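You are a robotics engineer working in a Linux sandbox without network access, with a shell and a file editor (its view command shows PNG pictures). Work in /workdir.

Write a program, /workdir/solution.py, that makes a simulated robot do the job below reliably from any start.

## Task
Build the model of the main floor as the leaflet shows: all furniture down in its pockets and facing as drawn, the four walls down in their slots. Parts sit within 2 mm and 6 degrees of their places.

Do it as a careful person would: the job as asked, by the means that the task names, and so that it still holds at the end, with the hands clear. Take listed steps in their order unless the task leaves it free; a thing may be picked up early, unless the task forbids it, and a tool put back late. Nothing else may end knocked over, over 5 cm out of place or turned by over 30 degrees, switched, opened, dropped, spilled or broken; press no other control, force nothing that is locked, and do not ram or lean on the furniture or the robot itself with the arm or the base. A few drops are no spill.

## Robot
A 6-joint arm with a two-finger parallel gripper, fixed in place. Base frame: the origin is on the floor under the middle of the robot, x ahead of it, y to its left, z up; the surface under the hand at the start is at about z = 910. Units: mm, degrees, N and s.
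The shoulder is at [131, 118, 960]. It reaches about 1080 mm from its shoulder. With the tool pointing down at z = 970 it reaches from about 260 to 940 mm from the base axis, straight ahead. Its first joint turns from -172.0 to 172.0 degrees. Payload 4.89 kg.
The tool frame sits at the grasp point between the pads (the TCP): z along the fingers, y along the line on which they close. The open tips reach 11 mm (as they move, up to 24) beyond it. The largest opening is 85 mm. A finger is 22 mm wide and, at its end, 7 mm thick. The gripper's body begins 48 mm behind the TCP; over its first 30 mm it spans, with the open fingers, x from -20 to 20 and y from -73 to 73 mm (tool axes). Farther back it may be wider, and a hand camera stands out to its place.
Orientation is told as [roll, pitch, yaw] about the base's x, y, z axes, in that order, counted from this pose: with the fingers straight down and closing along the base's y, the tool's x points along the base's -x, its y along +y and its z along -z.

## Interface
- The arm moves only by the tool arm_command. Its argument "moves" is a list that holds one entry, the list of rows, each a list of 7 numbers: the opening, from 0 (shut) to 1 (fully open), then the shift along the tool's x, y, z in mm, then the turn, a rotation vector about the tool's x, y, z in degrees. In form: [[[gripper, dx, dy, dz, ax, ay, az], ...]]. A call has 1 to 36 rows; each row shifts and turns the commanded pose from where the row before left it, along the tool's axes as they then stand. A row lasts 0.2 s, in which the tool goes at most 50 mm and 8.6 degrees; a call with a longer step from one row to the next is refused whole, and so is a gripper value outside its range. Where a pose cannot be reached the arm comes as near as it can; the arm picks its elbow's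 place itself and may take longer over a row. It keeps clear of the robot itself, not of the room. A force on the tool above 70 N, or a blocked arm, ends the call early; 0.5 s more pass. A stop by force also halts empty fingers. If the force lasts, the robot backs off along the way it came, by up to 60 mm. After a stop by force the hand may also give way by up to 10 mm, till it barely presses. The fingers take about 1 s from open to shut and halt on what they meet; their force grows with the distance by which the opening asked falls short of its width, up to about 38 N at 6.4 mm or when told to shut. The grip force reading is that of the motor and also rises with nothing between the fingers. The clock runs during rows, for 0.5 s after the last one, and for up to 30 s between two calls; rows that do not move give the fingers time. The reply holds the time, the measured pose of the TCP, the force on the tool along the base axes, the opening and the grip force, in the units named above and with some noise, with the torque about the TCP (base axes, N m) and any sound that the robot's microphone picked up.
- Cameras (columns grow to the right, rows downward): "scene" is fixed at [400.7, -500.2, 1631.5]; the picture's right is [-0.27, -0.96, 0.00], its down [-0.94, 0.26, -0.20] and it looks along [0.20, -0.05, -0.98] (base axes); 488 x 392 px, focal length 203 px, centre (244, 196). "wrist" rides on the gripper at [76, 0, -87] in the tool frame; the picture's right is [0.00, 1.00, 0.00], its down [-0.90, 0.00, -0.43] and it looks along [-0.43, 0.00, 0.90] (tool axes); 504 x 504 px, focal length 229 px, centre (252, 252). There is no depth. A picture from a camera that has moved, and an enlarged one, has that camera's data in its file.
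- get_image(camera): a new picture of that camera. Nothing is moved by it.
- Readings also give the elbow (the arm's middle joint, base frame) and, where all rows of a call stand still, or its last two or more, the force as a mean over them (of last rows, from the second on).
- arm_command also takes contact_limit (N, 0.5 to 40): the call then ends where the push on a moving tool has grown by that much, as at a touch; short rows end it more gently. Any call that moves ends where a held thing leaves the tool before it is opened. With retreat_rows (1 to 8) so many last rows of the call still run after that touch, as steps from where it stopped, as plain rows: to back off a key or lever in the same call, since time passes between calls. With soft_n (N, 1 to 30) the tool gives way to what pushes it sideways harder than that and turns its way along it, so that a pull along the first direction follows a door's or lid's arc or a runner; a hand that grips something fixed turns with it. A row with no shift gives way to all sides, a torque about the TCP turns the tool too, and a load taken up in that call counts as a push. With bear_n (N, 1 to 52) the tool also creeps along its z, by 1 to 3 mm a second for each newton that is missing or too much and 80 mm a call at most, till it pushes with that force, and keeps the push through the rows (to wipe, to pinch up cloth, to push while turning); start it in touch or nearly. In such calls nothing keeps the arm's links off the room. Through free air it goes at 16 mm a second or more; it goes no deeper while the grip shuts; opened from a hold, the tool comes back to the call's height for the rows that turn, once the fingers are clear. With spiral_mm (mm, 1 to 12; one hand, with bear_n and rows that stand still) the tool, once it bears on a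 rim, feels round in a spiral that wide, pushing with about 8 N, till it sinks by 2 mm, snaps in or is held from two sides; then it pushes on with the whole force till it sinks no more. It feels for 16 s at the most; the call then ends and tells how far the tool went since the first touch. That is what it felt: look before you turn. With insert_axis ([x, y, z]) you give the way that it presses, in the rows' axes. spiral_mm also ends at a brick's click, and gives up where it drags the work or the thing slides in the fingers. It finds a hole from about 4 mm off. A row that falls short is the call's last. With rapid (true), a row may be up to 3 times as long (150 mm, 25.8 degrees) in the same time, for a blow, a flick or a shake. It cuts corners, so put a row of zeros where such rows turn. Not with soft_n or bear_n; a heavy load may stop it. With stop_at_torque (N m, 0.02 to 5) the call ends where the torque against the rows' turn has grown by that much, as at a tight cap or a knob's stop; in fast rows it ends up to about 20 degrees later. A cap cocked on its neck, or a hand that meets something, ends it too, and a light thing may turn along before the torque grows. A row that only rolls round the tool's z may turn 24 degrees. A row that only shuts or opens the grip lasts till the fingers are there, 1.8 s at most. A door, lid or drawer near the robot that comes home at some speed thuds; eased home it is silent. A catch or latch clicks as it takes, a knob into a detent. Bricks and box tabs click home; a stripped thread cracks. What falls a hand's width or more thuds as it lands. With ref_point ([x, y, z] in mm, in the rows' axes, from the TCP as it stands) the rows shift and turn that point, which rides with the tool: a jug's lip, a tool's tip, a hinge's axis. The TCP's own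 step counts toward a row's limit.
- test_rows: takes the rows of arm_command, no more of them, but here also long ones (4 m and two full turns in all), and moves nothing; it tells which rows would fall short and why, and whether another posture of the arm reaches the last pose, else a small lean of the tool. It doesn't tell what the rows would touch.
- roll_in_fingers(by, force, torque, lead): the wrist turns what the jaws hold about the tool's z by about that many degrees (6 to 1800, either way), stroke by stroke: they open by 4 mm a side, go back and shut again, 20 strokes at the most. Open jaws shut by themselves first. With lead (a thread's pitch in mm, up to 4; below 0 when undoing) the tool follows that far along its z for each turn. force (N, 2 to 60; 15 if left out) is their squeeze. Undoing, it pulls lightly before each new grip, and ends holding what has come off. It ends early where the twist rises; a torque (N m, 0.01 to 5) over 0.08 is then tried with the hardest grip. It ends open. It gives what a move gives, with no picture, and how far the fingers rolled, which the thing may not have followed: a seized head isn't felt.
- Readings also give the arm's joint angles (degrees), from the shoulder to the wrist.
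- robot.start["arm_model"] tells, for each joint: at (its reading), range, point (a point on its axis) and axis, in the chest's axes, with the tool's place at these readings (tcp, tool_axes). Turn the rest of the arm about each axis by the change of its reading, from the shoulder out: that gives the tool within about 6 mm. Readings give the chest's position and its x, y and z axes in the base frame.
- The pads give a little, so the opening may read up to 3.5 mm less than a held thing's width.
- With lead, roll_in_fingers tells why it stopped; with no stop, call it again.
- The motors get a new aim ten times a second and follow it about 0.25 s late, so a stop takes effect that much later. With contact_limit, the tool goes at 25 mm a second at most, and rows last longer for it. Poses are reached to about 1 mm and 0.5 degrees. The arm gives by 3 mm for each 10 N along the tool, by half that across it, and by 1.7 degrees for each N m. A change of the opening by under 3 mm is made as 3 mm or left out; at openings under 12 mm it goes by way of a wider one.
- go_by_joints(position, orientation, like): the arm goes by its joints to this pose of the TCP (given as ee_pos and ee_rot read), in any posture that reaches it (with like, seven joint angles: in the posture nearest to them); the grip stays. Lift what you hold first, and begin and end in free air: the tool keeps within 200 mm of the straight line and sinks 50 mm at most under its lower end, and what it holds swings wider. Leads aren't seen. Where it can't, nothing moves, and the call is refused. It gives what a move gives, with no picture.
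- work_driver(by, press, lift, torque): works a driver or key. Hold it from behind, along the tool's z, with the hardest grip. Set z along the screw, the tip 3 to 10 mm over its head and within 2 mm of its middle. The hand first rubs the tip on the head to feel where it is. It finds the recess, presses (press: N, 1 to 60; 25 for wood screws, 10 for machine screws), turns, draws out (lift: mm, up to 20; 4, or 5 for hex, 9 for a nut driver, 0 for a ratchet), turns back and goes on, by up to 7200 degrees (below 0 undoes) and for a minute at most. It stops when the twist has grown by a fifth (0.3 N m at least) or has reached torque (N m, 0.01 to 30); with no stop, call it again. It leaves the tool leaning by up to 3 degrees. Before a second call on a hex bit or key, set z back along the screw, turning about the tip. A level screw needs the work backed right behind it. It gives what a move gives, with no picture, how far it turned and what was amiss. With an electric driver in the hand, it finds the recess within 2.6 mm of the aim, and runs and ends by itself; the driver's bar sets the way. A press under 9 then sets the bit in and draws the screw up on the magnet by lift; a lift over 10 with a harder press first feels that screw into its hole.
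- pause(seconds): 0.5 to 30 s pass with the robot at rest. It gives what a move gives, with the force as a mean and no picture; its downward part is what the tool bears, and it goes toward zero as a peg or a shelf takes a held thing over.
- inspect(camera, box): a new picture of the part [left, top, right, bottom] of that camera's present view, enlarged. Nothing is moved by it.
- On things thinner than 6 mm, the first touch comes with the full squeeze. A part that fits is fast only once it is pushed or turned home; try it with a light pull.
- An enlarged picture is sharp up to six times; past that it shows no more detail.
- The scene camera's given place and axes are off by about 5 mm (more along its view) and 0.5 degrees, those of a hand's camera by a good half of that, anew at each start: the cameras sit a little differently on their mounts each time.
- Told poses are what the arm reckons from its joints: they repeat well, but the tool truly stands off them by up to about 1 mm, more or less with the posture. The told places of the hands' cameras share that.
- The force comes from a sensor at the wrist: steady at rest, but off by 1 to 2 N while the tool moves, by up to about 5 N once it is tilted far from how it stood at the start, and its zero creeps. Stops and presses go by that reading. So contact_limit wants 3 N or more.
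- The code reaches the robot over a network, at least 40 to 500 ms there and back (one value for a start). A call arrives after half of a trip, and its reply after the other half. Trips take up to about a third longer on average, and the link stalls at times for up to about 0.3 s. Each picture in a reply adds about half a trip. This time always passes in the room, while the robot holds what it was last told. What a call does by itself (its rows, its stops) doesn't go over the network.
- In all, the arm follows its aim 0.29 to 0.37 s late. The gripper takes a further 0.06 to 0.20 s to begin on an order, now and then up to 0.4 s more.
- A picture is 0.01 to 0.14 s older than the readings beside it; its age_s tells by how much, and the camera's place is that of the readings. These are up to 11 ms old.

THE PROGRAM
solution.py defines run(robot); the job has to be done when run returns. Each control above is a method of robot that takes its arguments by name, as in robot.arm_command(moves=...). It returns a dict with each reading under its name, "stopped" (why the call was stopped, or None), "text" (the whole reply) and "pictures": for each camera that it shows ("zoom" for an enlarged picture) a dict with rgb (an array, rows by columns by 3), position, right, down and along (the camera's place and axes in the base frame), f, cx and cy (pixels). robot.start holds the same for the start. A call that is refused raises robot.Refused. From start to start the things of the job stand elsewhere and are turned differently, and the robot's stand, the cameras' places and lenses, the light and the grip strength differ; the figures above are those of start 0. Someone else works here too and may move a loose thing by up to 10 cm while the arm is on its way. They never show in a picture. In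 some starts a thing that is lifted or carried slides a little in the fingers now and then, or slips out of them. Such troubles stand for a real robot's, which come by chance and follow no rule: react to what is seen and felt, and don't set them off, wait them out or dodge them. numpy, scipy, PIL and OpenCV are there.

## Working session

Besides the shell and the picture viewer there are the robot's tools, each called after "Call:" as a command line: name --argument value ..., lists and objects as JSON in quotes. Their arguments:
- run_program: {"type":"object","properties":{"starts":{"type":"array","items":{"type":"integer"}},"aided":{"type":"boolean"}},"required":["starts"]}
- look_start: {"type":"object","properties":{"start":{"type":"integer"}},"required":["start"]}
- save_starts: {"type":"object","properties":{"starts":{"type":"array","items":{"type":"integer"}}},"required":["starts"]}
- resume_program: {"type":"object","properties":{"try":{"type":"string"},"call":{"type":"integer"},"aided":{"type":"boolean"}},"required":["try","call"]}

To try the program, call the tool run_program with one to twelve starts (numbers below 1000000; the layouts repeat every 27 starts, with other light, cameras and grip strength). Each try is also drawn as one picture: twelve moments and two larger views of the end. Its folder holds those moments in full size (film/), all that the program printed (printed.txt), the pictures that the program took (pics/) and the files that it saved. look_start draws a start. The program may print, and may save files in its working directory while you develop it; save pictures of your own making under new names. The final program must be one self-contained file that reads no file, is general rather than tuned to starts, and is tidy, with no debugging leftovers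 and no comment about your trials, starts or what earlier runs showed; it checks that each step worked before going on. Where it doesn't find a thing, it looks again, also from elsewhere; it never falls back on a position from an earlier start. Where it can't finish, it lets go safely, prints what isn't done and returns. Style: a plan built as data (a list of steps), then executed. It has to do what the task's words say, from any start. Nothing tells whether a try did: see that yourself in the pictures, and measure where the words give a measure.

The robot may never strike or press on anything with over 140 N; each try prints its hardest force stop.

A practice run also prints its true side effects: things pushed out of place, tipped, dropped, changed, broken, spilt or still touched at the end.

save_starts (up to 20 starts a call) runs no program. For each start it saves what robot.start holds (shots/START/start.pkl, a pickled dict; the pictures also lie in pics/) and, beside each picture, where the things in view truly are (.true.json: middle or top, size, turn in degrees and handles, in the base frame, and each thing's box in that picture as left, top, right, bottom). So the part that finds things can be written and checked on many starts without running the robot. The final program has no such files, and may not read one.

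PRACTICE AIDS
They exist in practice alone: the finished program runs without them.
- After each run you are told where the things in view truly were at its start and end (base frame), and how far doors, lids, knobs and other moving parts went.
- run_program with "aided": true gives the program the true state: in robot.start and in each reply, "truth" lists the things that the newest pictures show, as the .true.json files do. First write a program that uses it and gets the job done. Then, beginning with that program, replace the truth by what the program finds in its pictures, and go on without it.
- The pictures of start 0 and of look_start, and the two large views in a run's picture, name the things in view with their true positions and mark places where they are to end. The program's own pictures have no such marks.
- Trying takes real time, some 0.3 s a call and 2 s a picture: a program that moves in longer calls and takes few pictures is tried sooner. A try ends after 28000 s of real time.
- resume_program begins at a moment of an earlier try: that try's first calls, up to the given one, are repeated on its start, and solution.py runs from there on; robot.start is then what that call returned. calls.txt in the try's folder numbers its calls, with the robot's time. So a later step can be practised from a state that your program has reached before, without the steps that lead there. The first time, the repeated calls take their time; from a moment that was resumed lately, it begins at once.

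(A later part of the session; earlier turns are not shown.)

```bash
cd /workdir; cat dev/spy.py dev/main.py dev/resume.py dev/show.py dev/post.py dev/ed.py; awk '{printf "%s:%s:%s  ", $1,$2,substr($4,1,3)} NR%14==0{print ""}' runs/034_start8107/calls.txt | head -70
```

```text
import pickle
class Spy:
    def __init__(s,r): s.r=r;s.start=r.start;s.Refused=r.Refused;s.log=[];s.last=r.start;s.truth={};s.n=0;s.calls=[];s.hook=None;s.note(r.start)
    def note(s,rep):
        s.last_truth=rep.get('truth') or []
        for t in rep.get('truth') or []: s.truth[(t['name'],tuple(t['centre']))]={k:v for k,v in t.items() if k!='box'}
    def __getattr__(s,n):
        def call(**kw):
            if n=='arm_command' and s.hook: return s.hook(kw)
            rep=getattr(s.r,n)(**kw);s.note(rep);s.n+=1
            if 'ee_pos' in rep: s.last=rep
            s.calls.append((n,kw,{k:v for k,v in rep.items() if k not in('pictures','truth')}))
            for p in rep.get('pictures',{}).values():
                s.log.append(dict(p,rgb=cv2.imencode('.jpg',p['rgb'],[1,97])[1],ee_pos=s.last['ee_pos'],ee_rot=s.last['ee_rot'],opening=s.last['opening'],call=s.n,truth=[t for t in s.last_truth if 'wall' in t['name']]))
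            return rep
        return call
np.set_printoptions(suppress=True,linewidth=170,precision=2)
KINDS={s.kind.name:s.kind for s in PLAN}
def truth_things(truth,lv=910):
    T=[]
    for t in truth:
        if 'yaw' not in t: continue
        k=KINDS.get(t['name'][6:]);W=flat_pose(*t['centre'][:2],lv,t['yaw'])
        if t['name']=='model base': T.insert(0,Thing(BASE,W))
        if k:
            if k.rest: T+=[Thing(k.rest,W),Thing(k,W@k.stance)]
            else: T.append(Thing(k,W))
        if 'leaf' in t['name']: T.append(Thing(LEAFLET,W@shift(y=-97)@LEAFLET.stance))
    return T
import time,traceback
_run=run
def run(robot):
    robot=Spy(robot);t0=time.time()
    import builtins,re
    full=open('full.txt','w')
    def pr(*a,**k):
        line=' '.join(map(str,a));full.write(line+'\n');full.flush()
        if not re.search(r'examine 1|plan lean(?!.*STAGE)|search missing \[\]|in hand|taps ok|rim ok',line): builtins.print(line[:170])
    globals()['print']=pr
    def tap(cls,name,fmt):
        f=getattr(cls,name)
        def g(self,*a,**k):
            n,p=robot.n,len(robot.log)
            r=f(self,*a,**k);s=fmt(self,r,*a,**k)
            if s: print(f'[{n} p{p} {time.time()-t0:.0f}s] {name}',s,flush=True)
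            return r
        setattr(cls,name,g)
    def V(m): return ' '.join('%.1f'%x for x in to_vector(m))
    def P(t): return '%s %s yaw %.0f up %.2f'%(t.kind.name,t.centre.round(),bearing(t.pose[:,0]),t.pose[2,2])
    st={}
    def idf(s,r,views,thing,spread,others,fine):
        if fine==25 and (spread[0]==2 or r.support>float(st['id'][:4])): st['id']='%.2f/%d'%(r.support,r.count)
    tap(Surveyor,'identify',idf)
    tap(Surveyor,'survey',lambda s,r:f'edge {np.array(s.edge)} level {s.level:.1f} n={len(s.things)} missing {[k.name for k in s.missing()]}')
    tap(Surveyor,'search',lambda s,r,*a:f'missing {[k.name for k in s.missing()]}')
    def ex(s,r,t):
        o=[V(inv(p)@t.pose) for x in PLAN if x.kind is t.kind for p in s.places(x) if gap(p,t.pose)[0]<15 and gap(p,t.pose)[1]<44]
        return f"{t.measured*1} {st['id']} "+(t.kind.name+' off '+o[0] if o else P(t))
    tap(Surveyor,'examine',ex)
    tap(Builder,'plan',lambda s,r,t,x:'BLOCKED '+P(t) if r is None else 'lean %.0f w%d tw%d cost %.1f+%.1f+%.1f %s'%(np.degrees(np.arccos(-r[0].tool[2,2])),r[0].grasp.width,r[0].site.twist,r[0].grasp.cost,r[0].cost,r[1].cost,'' if s.seat_of(t.kind,r[1].site.where) is s.base else 'STAGE'))
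    f0=Builder.look_at_load
    f5=Builder.level_on_rim
    def lor(s,a):
        g=s.grasp;f5(s,a);d=(s.grasp.tool-g.tool)[2,3];print(f'   [{robot.n}] rim%s %.1f'%(' ok' if abs(d)<2.5 else '',d))
    Builder.level_on_rim=lor
    tap(Builder,'straighten',lambda s,r,t,*a:t.kind.name)
    def lal(s,**k):
        g=s.grasp;f0(s,**k);d=inv(g.pinch)@inv(s.grasp.tool)@g.tool@g.pinch
        if max(gap(d,np.eye(4)))>2: print(f'   [{robot.n} p{len(robot.log)-1}] in hand',V(d))
    Builder.look_at_load=lal
    tap(Hand,'feel_in',lambda s,r:(s.reply['stopped'] or 'timeout')[:40])
    f3=Builder.tap_in
    def ti(s,place,depth):
        n=robot.n;r=f3(s,place,depth);z=(place@s.grasp.tool)[2,3]
        hs=[float(round(c[2]['ee_pos'][2]-z,1)) for c in robot.calls[n:]]
        print(f'   [{n}] taps'+(' ok' if len(hs)<3 else ''),hs,r);return r
    Builder.tap_in=ti
    f1=Hand.follow
    def fol(s,tools,**k):
        r=f1(s,tools,**k)
        if r and 'as much as was asked' not in r: print(f'   [{robot.n}] STOP',r[:150],np.array(s.reply['contact_force']))
        return r
    Hand.follow=fol
    B=[];i0=Builder.__init__
    def init(s,r): i0(s,r);B.append(s)
    Builder.__init__=init
    tap(Builder,'review',lambda s,r:' '.join(t.kind.name for t in s.things if not t.step and t.known and s.over_base(t.centre)))
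    f7=Surveyor.move_base
    def mb(s,w):
        d=to_vector(inv(s.base.pose)@w);f7(s,w)
        if norm(d[:2])>2.5: print(f'   [{robot.n} p{len(robot.log)-1}] base jump',V(to_pose(d)))
    Surveyor.move_base=mb
    tap(Builder,'stand_in',lambda s,*a:'ok')
    tap(Builder,'slide',lambda s,r,t:f'{r} '+P(t))
    if 'inject' in globals(): inject(robot)
    try: _run(robot)
    except Exception: builtins.print(traceback.format_exc()[-900:])
    b=B[0]
    import resource;print('peak MB',resource.getrusage(0).ru_maxrss//1024)
    pickle.dump((robot.log,list(robot.truth.values()),robot.start['pictures'],b.hand.mount,[(t.kind.name,t.pose) for t in b.things],robot.calls),open('log.pkl','wb'))
def restore(robot):
    r=robot.pause(seconds=.5);S=min(STATES,key=lambda s:norm(np.subtract(s['ee'],r['ee_pos'])))
    cam=dict(right=X,down=Y,along=Z,position=S['scene'],f=S['focal'])
    robot.start=dict(r,pictures=dict(wrist=cam,scene=cam))
    b=Builder(robot);h=b.hand;h.lens=np.array(S['lens']);h.mount=np.array(S['mount']);h.asked=h.opening;b.edge=S['edge']
    K=KINDS|{'base':BASE,'leaflet':LEAFLET}
    for n,w,i in S['things']:
        t=Thing(K[n],np.array(w));t.pose[:3,:3]=Rotation.from_matrix(t.pose[:3,:3]).as_matrix();b.things.append(t)
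        if i is not None: t.step,t.measured,t.known=PLAN[i],True,True
        if t.kind.rest: b.things.append(Thing(t.kind.rest,t.pose@inv(t.kind.stance)))
    b.base=b.things[0];b.level=b.base.pose[2,3];b.survey=lambda:None;b.name=S['name']
    return b
def let_go(b,spy,rng,at=None):
    """Practice only: the next carry opens the fingers part of the way along."""
    def hook(kw):
        rows=[list(r) for r in kw['moves'][0]];k=int((rng.uniform(0,1) if at is None else at)*max(len(rows)-2,1))
        g=min(1,(b.grasp.width+12)/WIDEST)
        rows=rows[:k]+[[g]+r[1:] for r in rows[k:k+2]]
        spy.hook=None;spy.arm_command(moves=[rows]);spy.arm_command(moves=[[[g]+[0]*6]*2])
        r=spy.arm_command(moves=[[[0.]+[0]*6]]);print(f'   LET GO {b.load.kind.name} row {k}/{len(kw["moves"][0])}')
        return dict(r,stopped='the held thing left the tool (practice)')
    spy.hook=hook
exec(open('/workdir/dev/post.py').read())
log,start,mount,T=mortem(sys.argv[1]);n=int(sys.argv[2]);size=int(sys.argv[3]);ims=[]
for i in map(int,sys.argv[4:]):
    im=cv2.resize(log[i]['rgb'],(size,size),interpolation=cv2.INTER_AREA);cv2.putText(im,f"p{i} c{log[i]['call']}",(4,14),0,.5,(255,255,0),1);ims.append(im)
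save(ims,n)
# post-mortem helpers: load(run dir) -> log, Builder with the final things
exec(open('/workdir/dev/lib.py').read())
exec(open("/workdir/dev/_states.py").read())
KINDS={s.kind.name:s.kind for s in PLAN}|{'base':BASE,'leaflet':LEAFLET}
def tool_of(p): return pose(Rotation.from_euler('xyz',p['ee_rot'],degrees=True).as_matrix(),p['ee_pos'])@DOWN
def mkview(p,mount=np.eye(4)): return View(p,told(p)@mount,[(Shape(*hand_shape(round(min(p['opening'],85))).grown(1.2)[:14]),tool_of(p))])
def mortem(d):
    log,truth,start,mount,things=pickle.load(open(sorted(glob.glob(f'/workdir/runs/{d}*/log.pkl'),key=len)[0],'rb'))[:5]
    for p in log: p['rgb']=cv2.imdecode(p['rgb'],1)
    T=[];mr=next((np.array(w)[:2,3] for S in STATES if d.endswith(S["name"][3:]) for n,w,i in S["things"] if n=="mirror wall"),np.zeros(2))
    for n,w in things:
        if n=='wall rest': T.append(Thing(last.kind.rest or (MIRROR_WALL if norm(w[:2,3]-mr)<30 else WIDE_WALL).rest,w));last=T[-1]
        else: T.append(Thing(KINDS[n],w));last=T[-1]
    return log,start,mount,T

class Fake:
    def __init__(s,start): s.start=dict(pictures=start,ee_pos=[500,0,1200],ee_rot=[0,0,0],opening=85)
def builder(start,T):
    b=Builder(Fake(start));b.things=T;b.base=T[0];b.level=T[0].pose[2,3];return b
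def calls_of(d): return pickle.load(open(sorted(glob.glob(f'/workdir/runs/{d}*/log.pkl'),key=len)[0],'rb'))[5]
def sub(f,a,b,n=1):
    p='/workdir/src/'+f if '/' not in f else f
    import glob
    p=glob.glob(p+'*')[0];s=open(p).read()
    assert s.count(a)==n,(f,a[:60],s.count(a))
    open(p,'w').write(s.replace(a,b))
def between(f,a,z,b):
    import glob
    p=glob.glob('/workdir/src/'+f+'*')[0];s=open(p).read()
    assert s.count(a)==1,(f,a,s.count(a));i=s.index(a);j=s.index(z,i) if z else len(s)
    open(p,'w').write(s[:i]+b+s[j:])
1:3.6:arm  2:3.7:ins  3:6.5:arm  4:6.6:ins  5:9.7:arm  6:9.7:ins  7:17.3:arm  8:17.4:ins  9:21.6:arm  10:21.7:ins  11:28.7:arm  12:28.8:ins  13:33.8:arm  14:33.9:ins  
15:42.7:arm  16:45.4:arm  17:45.4:ins  18:50.7:arm  19:50.8:ins  20:65.9:arm  21:66.0:ins  22:70.3:arm  23:70.3:ins  24:75.8:arm  25:75.8:ins  26:82.9:arm  27:82.9:ins  28:85.6:arm  
29:85.6:ins  30:88.5:arm  31:88.5:ins  32:91.2:arm  33:91.2:ins  34:93.7:arm  35:93.8:ins  36:96.4:arm  37:96.5:ins  38:99.1:arm  39:99.2:ins  40:102.4:arm  41:102.5:ins  42:107.0:arm  
43:107.1:ins  44:111.7:arm  45:111.8:ins  46:114.4:arm  47:114.5:ins  48:117.1:arm  49:117.2:ins  50:119.4:arm  51:119.5:ins  52:154.5:arm  53:154.6:ins  54:158.0:arm  55:158.1:ins  56:161.7:arm  
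57:161.8:ins  58:164.7:arm  59:166.0:arm  60:167.9:arm  61:174.4:arm  62:174.4:ins  63:174.7:ins  64:177.3:arm  65:179.7:arm  66:181.3:arm  67:181.3:ins  68:181.6:ins  69:186.4:arm  70:188.4:arm  
71:190.1:arm  72:192.5:arm  73:192.5:ins  74:195.8:arm  75:195.9:ins  76:204.5:arm  77:204.6:ins  78:207.1:arm  79:207.2:ins  80:215.4:arm  81:215.4:ins  82:218.6:arm  83:220.1:arm  84:222.0:arm  
85:231.0:arm  86:232.1:arm  87:232.2:ins  88:232.6:ins  89:236.2:arm  90:238.5:arm  91:239.8:arm  92:239.9:ins  93:250.1:ins  94:255.2:arm  95:257.2:arm  96:258.5:arm  97:260.8:arm  98:260.9:ins  
99:266.9:arm  100:266.9:ins  101:273.1:arm  102:273.1:ins  103:276.2:arm  104:276.2:ins  105:280.7:arm  106:280.8:ins  107:283.8:arm  108:285.3:arm  109:287.3:arm  110:292.2:arm  111:294.1:arm  112:297.9:arm  
113:297.9:ins  114:304.0:arm  115:304.0:ins  116:306.0:arm  117:306.1:ins  118:329.0:arm  119:329.0:ins  120:333.7:arm  121:333.8:ins  122:335.6:arm  123:335.6:ins  124:354.4:arm  125:354.4:ins  126:363.2:arm  
127:366.9:arm  128:367.0:ins  129:370.8:arm  130:370.8:ins  131:376.2:arm  132:376.2:ins  133:381.7:arm  134:381.7:ins  135:383.7:arm  136:383.8:ins  137:393.0:arm  138:393.1:ins  139:397.9:arm  140:397.9:ins  
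141:399.6:arm  142:399.6:ins  143:432.7:arm  144:432.8:ins  145:436.6:arm  146:436.6:ins  147:439.1:arm  148:439.1:ins  149:441.5:arm  150:441.6:ins  151:444.0:arm  152:444.1:ins  153:446.7:arm  154:446.7:ins  
155:449.8:arm  156:449.8:ins  157:452.4:arm  158:452.5:ins  159:454.9:arm  160:454.9:ins  161:457.8:arm  162:457.8:ins  163:461.8:arm  164:461.9:ins  165:463.9:arm  166:464.0:ins  167:466.6:arm  168:466.6:ins  
169:469.1:arm  170:469.1:ins  171:471.9:arm  172:472.0:ins  173:476.2:arm  174:476.3:ins  175:478.9:arm  176:478.9:ins  177:514.7:arm  178:514.8:ins  179:518.8:arm  180:518.8:ins  181:521.5:arm  182:521.5:ins  
183:524.3:arm  184:524.4:ins  185:527.0:arm  186:527.1:ins  187:529.5:arm  188:529.5:ins  189:532.1:arm  190:532.2:ins  191:534.8:arm  192:534.9:ins  193:538.1:arm  194:538.2:ins  195:542.6:arm  196:542.6:ins  
197:547.1:arm  198:547.1:ins  199:549.8:arm  200:549.8:ins  201:552.4:arm  202:552.5:ins  203:555.3:arm  204:555.4:ins  205:591.0:arm  206:591.0:ins  207:599.2:arm  208:600.5:arm  209:600.6:ins  210:603.7:arm  
211:603.8:ins  212:607.4:arm  213:607.5:ins  214:615.5:arm  215:620.2:arm  216:620.3:ins  217:623.9:arm  218:623.9:ins  219:628.8:arm  220:628.8:ins  221:631.0:arm  222:631.1:ins  223:633.9:arm  224:634.0:ins  
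225:653.4:arm  226:653.5:ins  227:659.3:arm  228:659.4:ins  229:662.3:arm  230:662.3:ins  231:671.0:arm  232:671.0:ins  233:677.0:arm  234:677.1:ins  235:679.3:arm  236:679.4:ins  237:686.2:arm  238:686.2:ins  
239:692.4:arm  240:692.5:ins  241:694.5:arm  242:694.6:ins  243:726.9:arm  244:727.0:ins  245:729.6:arm  246:729.7:ins  247:732.5:arm  248:732.5:ins  249:735.4:arm  250:735.4:ins  251:738.0:arm  252:738.1:ins  
253:740.5:arm  254:740.6:ins  255:743.2:arm  256:743.2:ins  257:745.9:arm  258:745.9:ins  259:749.1:arm  260:749.2:ins  261:753.6:arm  262:753.6:ins  263:758.2:arm  264:758.3:ins  265:760.9:arm  266:761.0:ins  
267:763.6:arm  268:763.7:ins  269:765.9:arm  270:765.9:ins  271:802.8:arm  272:803.7:arm  273:803.7:ins  274:812.1:arm  275:816.6:arm  276:816.7:ins  277:819.7:arm  278:819.8:ins  279:830.2:arm  280:833.3:arm  
281:833.4:ins  282:841.5:arm  283:849.5:arm  284:850.8:arm  285:850.9:ins  286:859.0:arm  287:867.0:arm  288:869.1:arm  289:869.2:ins  290:874.9:arm  291:874.9:ins  292:883.0:arm  293:888.6:arm  294:888.6:ins  
295:891.9:arm  296:891.9:ins  297:908.9:arm  298:908.9:ins  299:913.4:arm  300:913.4:ins  301:915.2:arm  302:915.3:ins  303:926.0:arm  304:926.1:ins  305:932.0:arm  306:932.0:ins  307:939.5:arm  308:939.6:ins  
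309:942.0:arm  310:944.2:arm  311:946.1:arm  312:954.0:arm  313:955.6:arm  314:959.7:arm  315:959.8:ins  316:965.4:arm  317:965.5:ins  318:968.7:arm  319:968.8:ins  320:1003.1:arm  321:1003.2:ins  322:1005.4:arm  
323:1005.5:ins  324:1008.7:arm  325:1008.7:ins  326:1034.0:arm  327:1034.0:ins  328:1041.8:arm  329:1041.9:ins  330:1045.0:arm  331:1045.0:ins  332:1055.0:arm  333:1055.1:ins  334:1057.6:arm  335:1059.8:arm  336:1061.7:arm  
337:1064.5:arm  338:1064.5:ins  339:1064.8:ins  340:1067.4:arm  341:1069.7:arm  342:1071.2:arm  343:1071.3:ins  344:1071.5:ins  345:1076.3:arm  346:1078.7:arm  347:1080.0:arm  348:1082.0:arm  349:1082.0:ins  350:1090.8:arm  
351:1093.0:arm  352:1093.0:ins  353:1098.5:arm  354:1098.5:ins  355:1105.1:arm  356:1105.1:ins  357:1107.8:arm  358:1107.8:ins  359:1109.6:arm  360:1109.7:ins  361:1119.5:arm  362:1119.6:ins  363:1124.0:arm  364:1124.0:ins  
365:1133.4:arm  366:1133.5:ins  367:1135.9:arm  368:1138.1:arm  369:1140.0:arm  370:1147.1:arm  371:1147.2:ins  372:1147.3:ins  373:1150.0:arm  374:1152.3:arm  375:1153.8:arm  376:1153.9:ins  377:1154.1:ins  378:1158.0:arm  
379:1160.9:arm  380:1163.9:arm  381:1166.6:arm  382:1168.3:arm  383:1170.3:arm  384:1170.3:ins  385:1175.9:arm  386:1175.9:ins  387:1183.3:arm  388:1183.3:ins  389:1187.9:arm  390:1187.9:ins  391:1196.2:arm  392:1196.3:ins  
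393:1199.3:arm  394:1200.9:arm  395:1202.8:arm  396:1209.5:arm  397:1209.6:ins  398:1209.8:ins  399:1213.0:arm  400:1215.3:arm  401:1216.8:arm  402:1216.9:ins  403:1217.1:ins  404:1221.8:arm  405:1223.7:arm  406:1225.4:arm  
407:1227.8:arm  408:1227.8:ins  409:1232.2:arm  410:1232.3:ins  411:1238.5:arm  412:1238.6:ins  413:1241.8:arm  414:1241.8:ins  415:1248.2:arm  416:1248.2:ins  417:1251.2:arm  418:1252.8:arm  419:1254.7:arm  420:1257.0:arm  
421:1258.7:arm  422:1263.2:arm  423:1263.3:ins  424:1269.1:arm  425:1269.2:ins  426:1271.8:arm  427:1271.8:ins  428:1305.2:arm  429:1305.3:ins  430:1307.9:arm  431:1308.0:ins  432:1309.8:arm  433:1309.8:ins  434:1336.3:arm  
435:1336.4:ins  436:1343.3:arm  437:1343.4:ins  438:1347.5:arm  439:1347.5:ins  440:1355.3:arm  441:1355.4:ins  442:1358.4:arm  443:1359.9:arm  444:1361.8:arm  445:1368.2:arm  446:1368.3:ins  447:1374.8:ins  448:1379.0:arm  
449:1381.0:arm  450:1382.3:arm  451:1382.3:ins  452:1382.5:ins  453:1387.3:arm  454:1389.1:arm  455:1390.5:arm  456:1392.8:arm  457:1393.1:ins  458:1398.0:arm  459:1398.0:ins  460:1408.3:arm  461:1408.3:ins  462:1418.3:arm  
463:1418.3:ins  464:1422.7:arm  465:1422.8:ins  466:1424.6:arm  467:1424.7:ins  468:1435.4:arm  469:1435.4:ins  470:1439.7:arm  471:1439.7:ins  472:1446.4:arm  473:1446.5:ins  474:1449.5:arm  475:1451.1:arm  476:1453.0:arm  
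477:1456.5:arm  478:1458.0:arm  479:1466.3:arm  480:1466.4:ins  481:1471.0:arm  482:1471.1:ins  483:1476.3:arm  484:1476.4:ins  485:1501.6:arm  486:1501.7:ins  487:1507.3:arm  488:1507.3:ins  489:1509.5:arm  490:1509.6:ins  
491:1539.7:arm  492:1542.8:arm  493:1542.9:ins  494:1545.5:arm  495:1545.6:ins  496:1553.3:arm  497:1553.3:ins  498:1556.3:arm  499:1557.9:arm  500:1559.8:arm  501:1564.3:arm  502:1564.4:ins  503:1570.9:ins  504:1574.1:arm  
505:1576.6:arm  506:1577.9:arm  507:1578.0:ins  508:1582.7:ins  509:1587.6:arm  510:1589.3:arm  511:1591.1:arm  512:1593.4:arm  513:1593.5:ins  514:1598.8:arm  515:1598.8:ins  516:1603.5:arm  517:1603.6:ins  518:1606.4:arm  
519:1606.5:ins  520:1608.7:arm  521:1608.7:ins  522:1623.9:arm  523:1631.8:arm  524:1633.6:arm  525:1633.6:ins  526:1640.8:arm  527:1640.9:ins  528:1646.7:arm  529:1646.7:ins  530:1657.8:arm  531:1659.7:arm  532:1659.8:ins  
533:1662.2:arm  534:1663.9:arm  535:1667.0:arm  536:1675.0:arm  537:1675.0:ins  538:1680.2:arm  539:1682.4:arm  540:1683.8:arm  541:1685.7:arm  542:1685.8:ins  543:1692.7:arm  544:1692.7:ins  545:1699.5:arm  546:1699.6:ins  
547:1711.2:arm  548:1712.3:arm  549:1712.4:ins  550:1721.0:arm  551:1724.6:arm  552:1724.6:ins  553:1730.2:arm  554:1730.3:ins  555:1733.5:arm  556:1733.6:ins  557:1765.4:arm  558:1773.4:arm  559:1775.1:arm  560:1775.2:ins  
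561:1784.0:arm  562:1786.7:arm  563:1786.7:ins  564:1791.2:arm  565:1791.2:ins  566:1797.3:arm  567:1797.4:ins  568:1804.0:arm  569:1804.0:ins  570:1806.9:arm  571:1806.9:ins  572:1817.8:arm  573:1817.8:ins  574:1825.9:arm  
575:1828.6:arm  576:1828.7:ins  577:1831.1:arm  578:1831.1:ins  579:1850.5:arm  580:1850.6:ins  581:1856.6:arm  582:1856.7:ins  583:1860.7:arm  584:1860.8:ins  585:1867.4:arm  586:1867.4:ins  587:1870.4:arm  588:1872.0:arm  
589:1874.1:arm  590:1882.7:arm  591:1889.7:arm  592:1889.7:ins  593:1895.0:arm  594:1897.0:arm  595:1898.3:arm  596:1900.7:arm  597:1900.7:ins  598:1908.2:arm  599:1908.3:ins  600:1913.6:arm  601:1913.7:ins  602:1921.6:arm  
603:1921.7:ins  604:1924.7:arm  605:1926.2:arm  606:1928.2:arm  607:1935.5:arm  608:1935.6:ins  609:1941.8:ins  610:1945.0:arm  611:1947.2:arm  612:1948.8:arm  613:1948.8:ins  614:1953.8:ins  615:1958.5:arm  616:1960.4:arm  
617:1961.8:arm  618:1964.1:arm  619:1964.1:ins  620:1968.6:arm  621:1968.7:ins  622:1975.7:arm  623:1975.8:ins  624:1981.4:arm  625:1981.5:ins  626:1986.9:arm  627:1986.9:ins  628:1990.0:arm  629:1990.0:ins  630:2004.8:arm  
631:2009.7:arm  632:2009.8:ins  633:2013.6:arm  634:2013.6:ins  635:2020.5:arm  636:2020.6:ins  637:2023.8:arm  638:2025.3:arm  639:2027.3:arm  640:2033.3:arm  641:2033.3:ins  642:2033.5:ins  643:2035.9:arm  644:2038.3:arm  
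645:2039.8:arm  646:2039.8:ins  647:2040.0:ins  648:2044.7:arm  649:2046.2:arm  650:2048.0:arm  651:2050.5:arm  652:2050.6:ins  653:2055.4:arm  654:2055.4:ins  655:2062.9:arm  656:2062.9:ins  657:2068.5:arm  658:2068.6:ins  
659:2079.0:arm  660:2080.9:arm  661:2080.9:ins  662:2083.6:arm  663:2085.2:arm  664:2086.9:arm  665:2088.4:arm  666:2096.8:arm  667:2103.3:arm  668:2103.3:ins  669:2106.6:arm  670:2106.6:ins  671:2114.7:arm  672:2121.6:arm  
673:2121.7:ins  674:2146.8:arm  675:2147.1:ins  676:2151.7:arm  677:2151.8:ins  678:2154.1:arm  679:2154.1:ins  680:2183.1:arm  681:2183.2:ins  682:2191.5:arm  683:2194.6:arm  684:2194.7:ins  685:2200.0:arm  686:2200.1:ins  
687:2210.2:arm  688:2212.6:arm  689:2212.6:ins  690:2215.3:arm  691:2216.8:arm  692:2218.8:arm  693:2230.0:arm  694:2230.0:ins  695:2230.4:ins  696:2235.3:arm  697:2237.4:arm  698:2238.7:arm  699:2238.8:ins  700:2239.1:ins  
701:2245.4:arm  702:2247.2:arm  703:2248.5:arm  704:2250.7:arm  705:2250.7:ins  706:2256.2:arm  707:2256.3:ins  708:2264.7:arm  709:2264.8:ins  710:2273.3:arm  711:2273.4:ins  712:2278.6:arm  713:2278.7:ins  714:2280.9:arm  
715:2280.9:ins  716:2293.1:arm  717:2293.2:ins  718:2297.7:arm  719:2297.7:ins  720:2310.2:arm  721:2311.9:arm  722:2312.0:ins  723:2314.4:arm  724:2316.0:arm  725:2317.9:arm  726:2326.7:arm  727:2326.8:ins  728:2338.0:ins  
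729:2341.0:arm  730:2343.0:arm  731:2344.3:arm  732:2344.4:ins  733:2352.6:ins  734:2357.4:arm  735:2359.4:arm  736:2361.2:arm  737:2363.1:arm  738:2363.2:ins  739:2369.3:arm  740:2369.4:ins  741:2373.9:arm  742:2373.9:ins  
743:2378.9:arm  744:2379.0:ins  745:2381.2:arm  746:2381.3:ins  747:2394.3:arm  748:2394.3:ins  749:2400.4:arm  750:2400.5:ins  751:2406.1:arm  752:2406.2:ins  753:2409.2:arm  754:2410.7:arm  755:2413.1:arm  756:2416.0:arm  
757:2416.0:ins  758:2421.4:ins  759:2424.7:arm  760:2427.3:arm  761:2428.8:arm  762:2428.9:ins  763:2431.2:ins  764:2433.7:ins  765:2437.0:arm  766:2443.2:arm  767:2447.9:arm  768:2450.8:arm  769:2452.2:arm  770:2453.5:arm  
771:2454.8:arm  772:2457.2:arm  773:2457.2:ins  774:2466.4:arm  775:2472.8:arm  776:2472.8:ins  777:2485.2:arm  778:2485.2:ins  779:2492.0:arm  780:2492.1:ins  781:2502.9:arm  782:2504.1:arm  783:2504.1:ins  784:2507.2:arm  
785:2508.7:arm  786:2511.0:arm  787:2513.3:arm  788:2513.4:ins  789:2519.4:ins  790:2522.5:arm  791:2524.9:arm  792:2526.4:arm  793:2526.5:ins  794:2529.1:ins  795:2531.7:ins  796:2535.6:arm  797:2541.8:arm  798:2548.3:arm  
799:2551.4:arm  800:2552.8:arm  801:2554.1:arm  802:2555.2:arm  803:2557.6:arm  804:2557.6:ins  805:2562.6:arm  806:2562.6:ins  807:2568.6:arm  808:2568.6:ins  809:2574.1:arm  810:2574.2:ins  811:2580.4:arm  812:2580.5:ins  
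813:2583.5:arm  814:2585.1:arm  815:2587.4:arm  816:2590.7:arm  817:2590.8:ins  818:2593.9:ins  819:2596.7:arm  820:2599.1:arm  821:2600.6:arm  822:2600.7:ins  823:2602.4:ins  824:2604.0:ins  825:2607.8:arm  826:2613.9:arm  
827:2620.7:arm  828:2623.8:arm  829:2625.2:arm  830:2626.5:arm  831:2627.6:arm  832:2630.0:arm  833:2630.0:ins  834:2636.3:arm  835:2636.3:ins  836:2643.6:arm  837:2643.6:ins  838:2646.9:arm  839:2647.1:ins  840:2657.2:arm  
841:2658.7:arm  842:2658.7:ins  843:2661.7:arm  844:2663.3:arm  845:2665.6:arm  846:2668.1:arm  847:2668.2:ins  848:2672.3:ins  849:2675.2:arm  850:2677.8:arm  851:2679.3:arm  852:2679.4:ins  853:2681.3:ins  854:2683.4:ins  
855:2687.2:arm  856:2693.3:arm  857:2700.0:arm  858:2703.0:arm  859:2704.3:arm  860:2705.6:arm  861:2707.0:arm  862:2709.3:arm  863:2709.4:ins  864:2715.6:arm  865:2715.7:ins  866:2725.9:arm  867:2726.0:ins  868:2729.0:arm  
869:2730.2:arm  870:2732.5:arm  871:2734.0:arm  872:2735.4:arm  873:2736.7:arm  874:2739.0:arm  875:2739.1:ins  876:2742.6:arm  877:2742.7:ins  878:2749.0:arm  879:2749.0:ins  880:2754.1:arm  881:2754.1:ins  882:2757.1:arm  
883:2757.2:ins  884:2768.5:arm  
```

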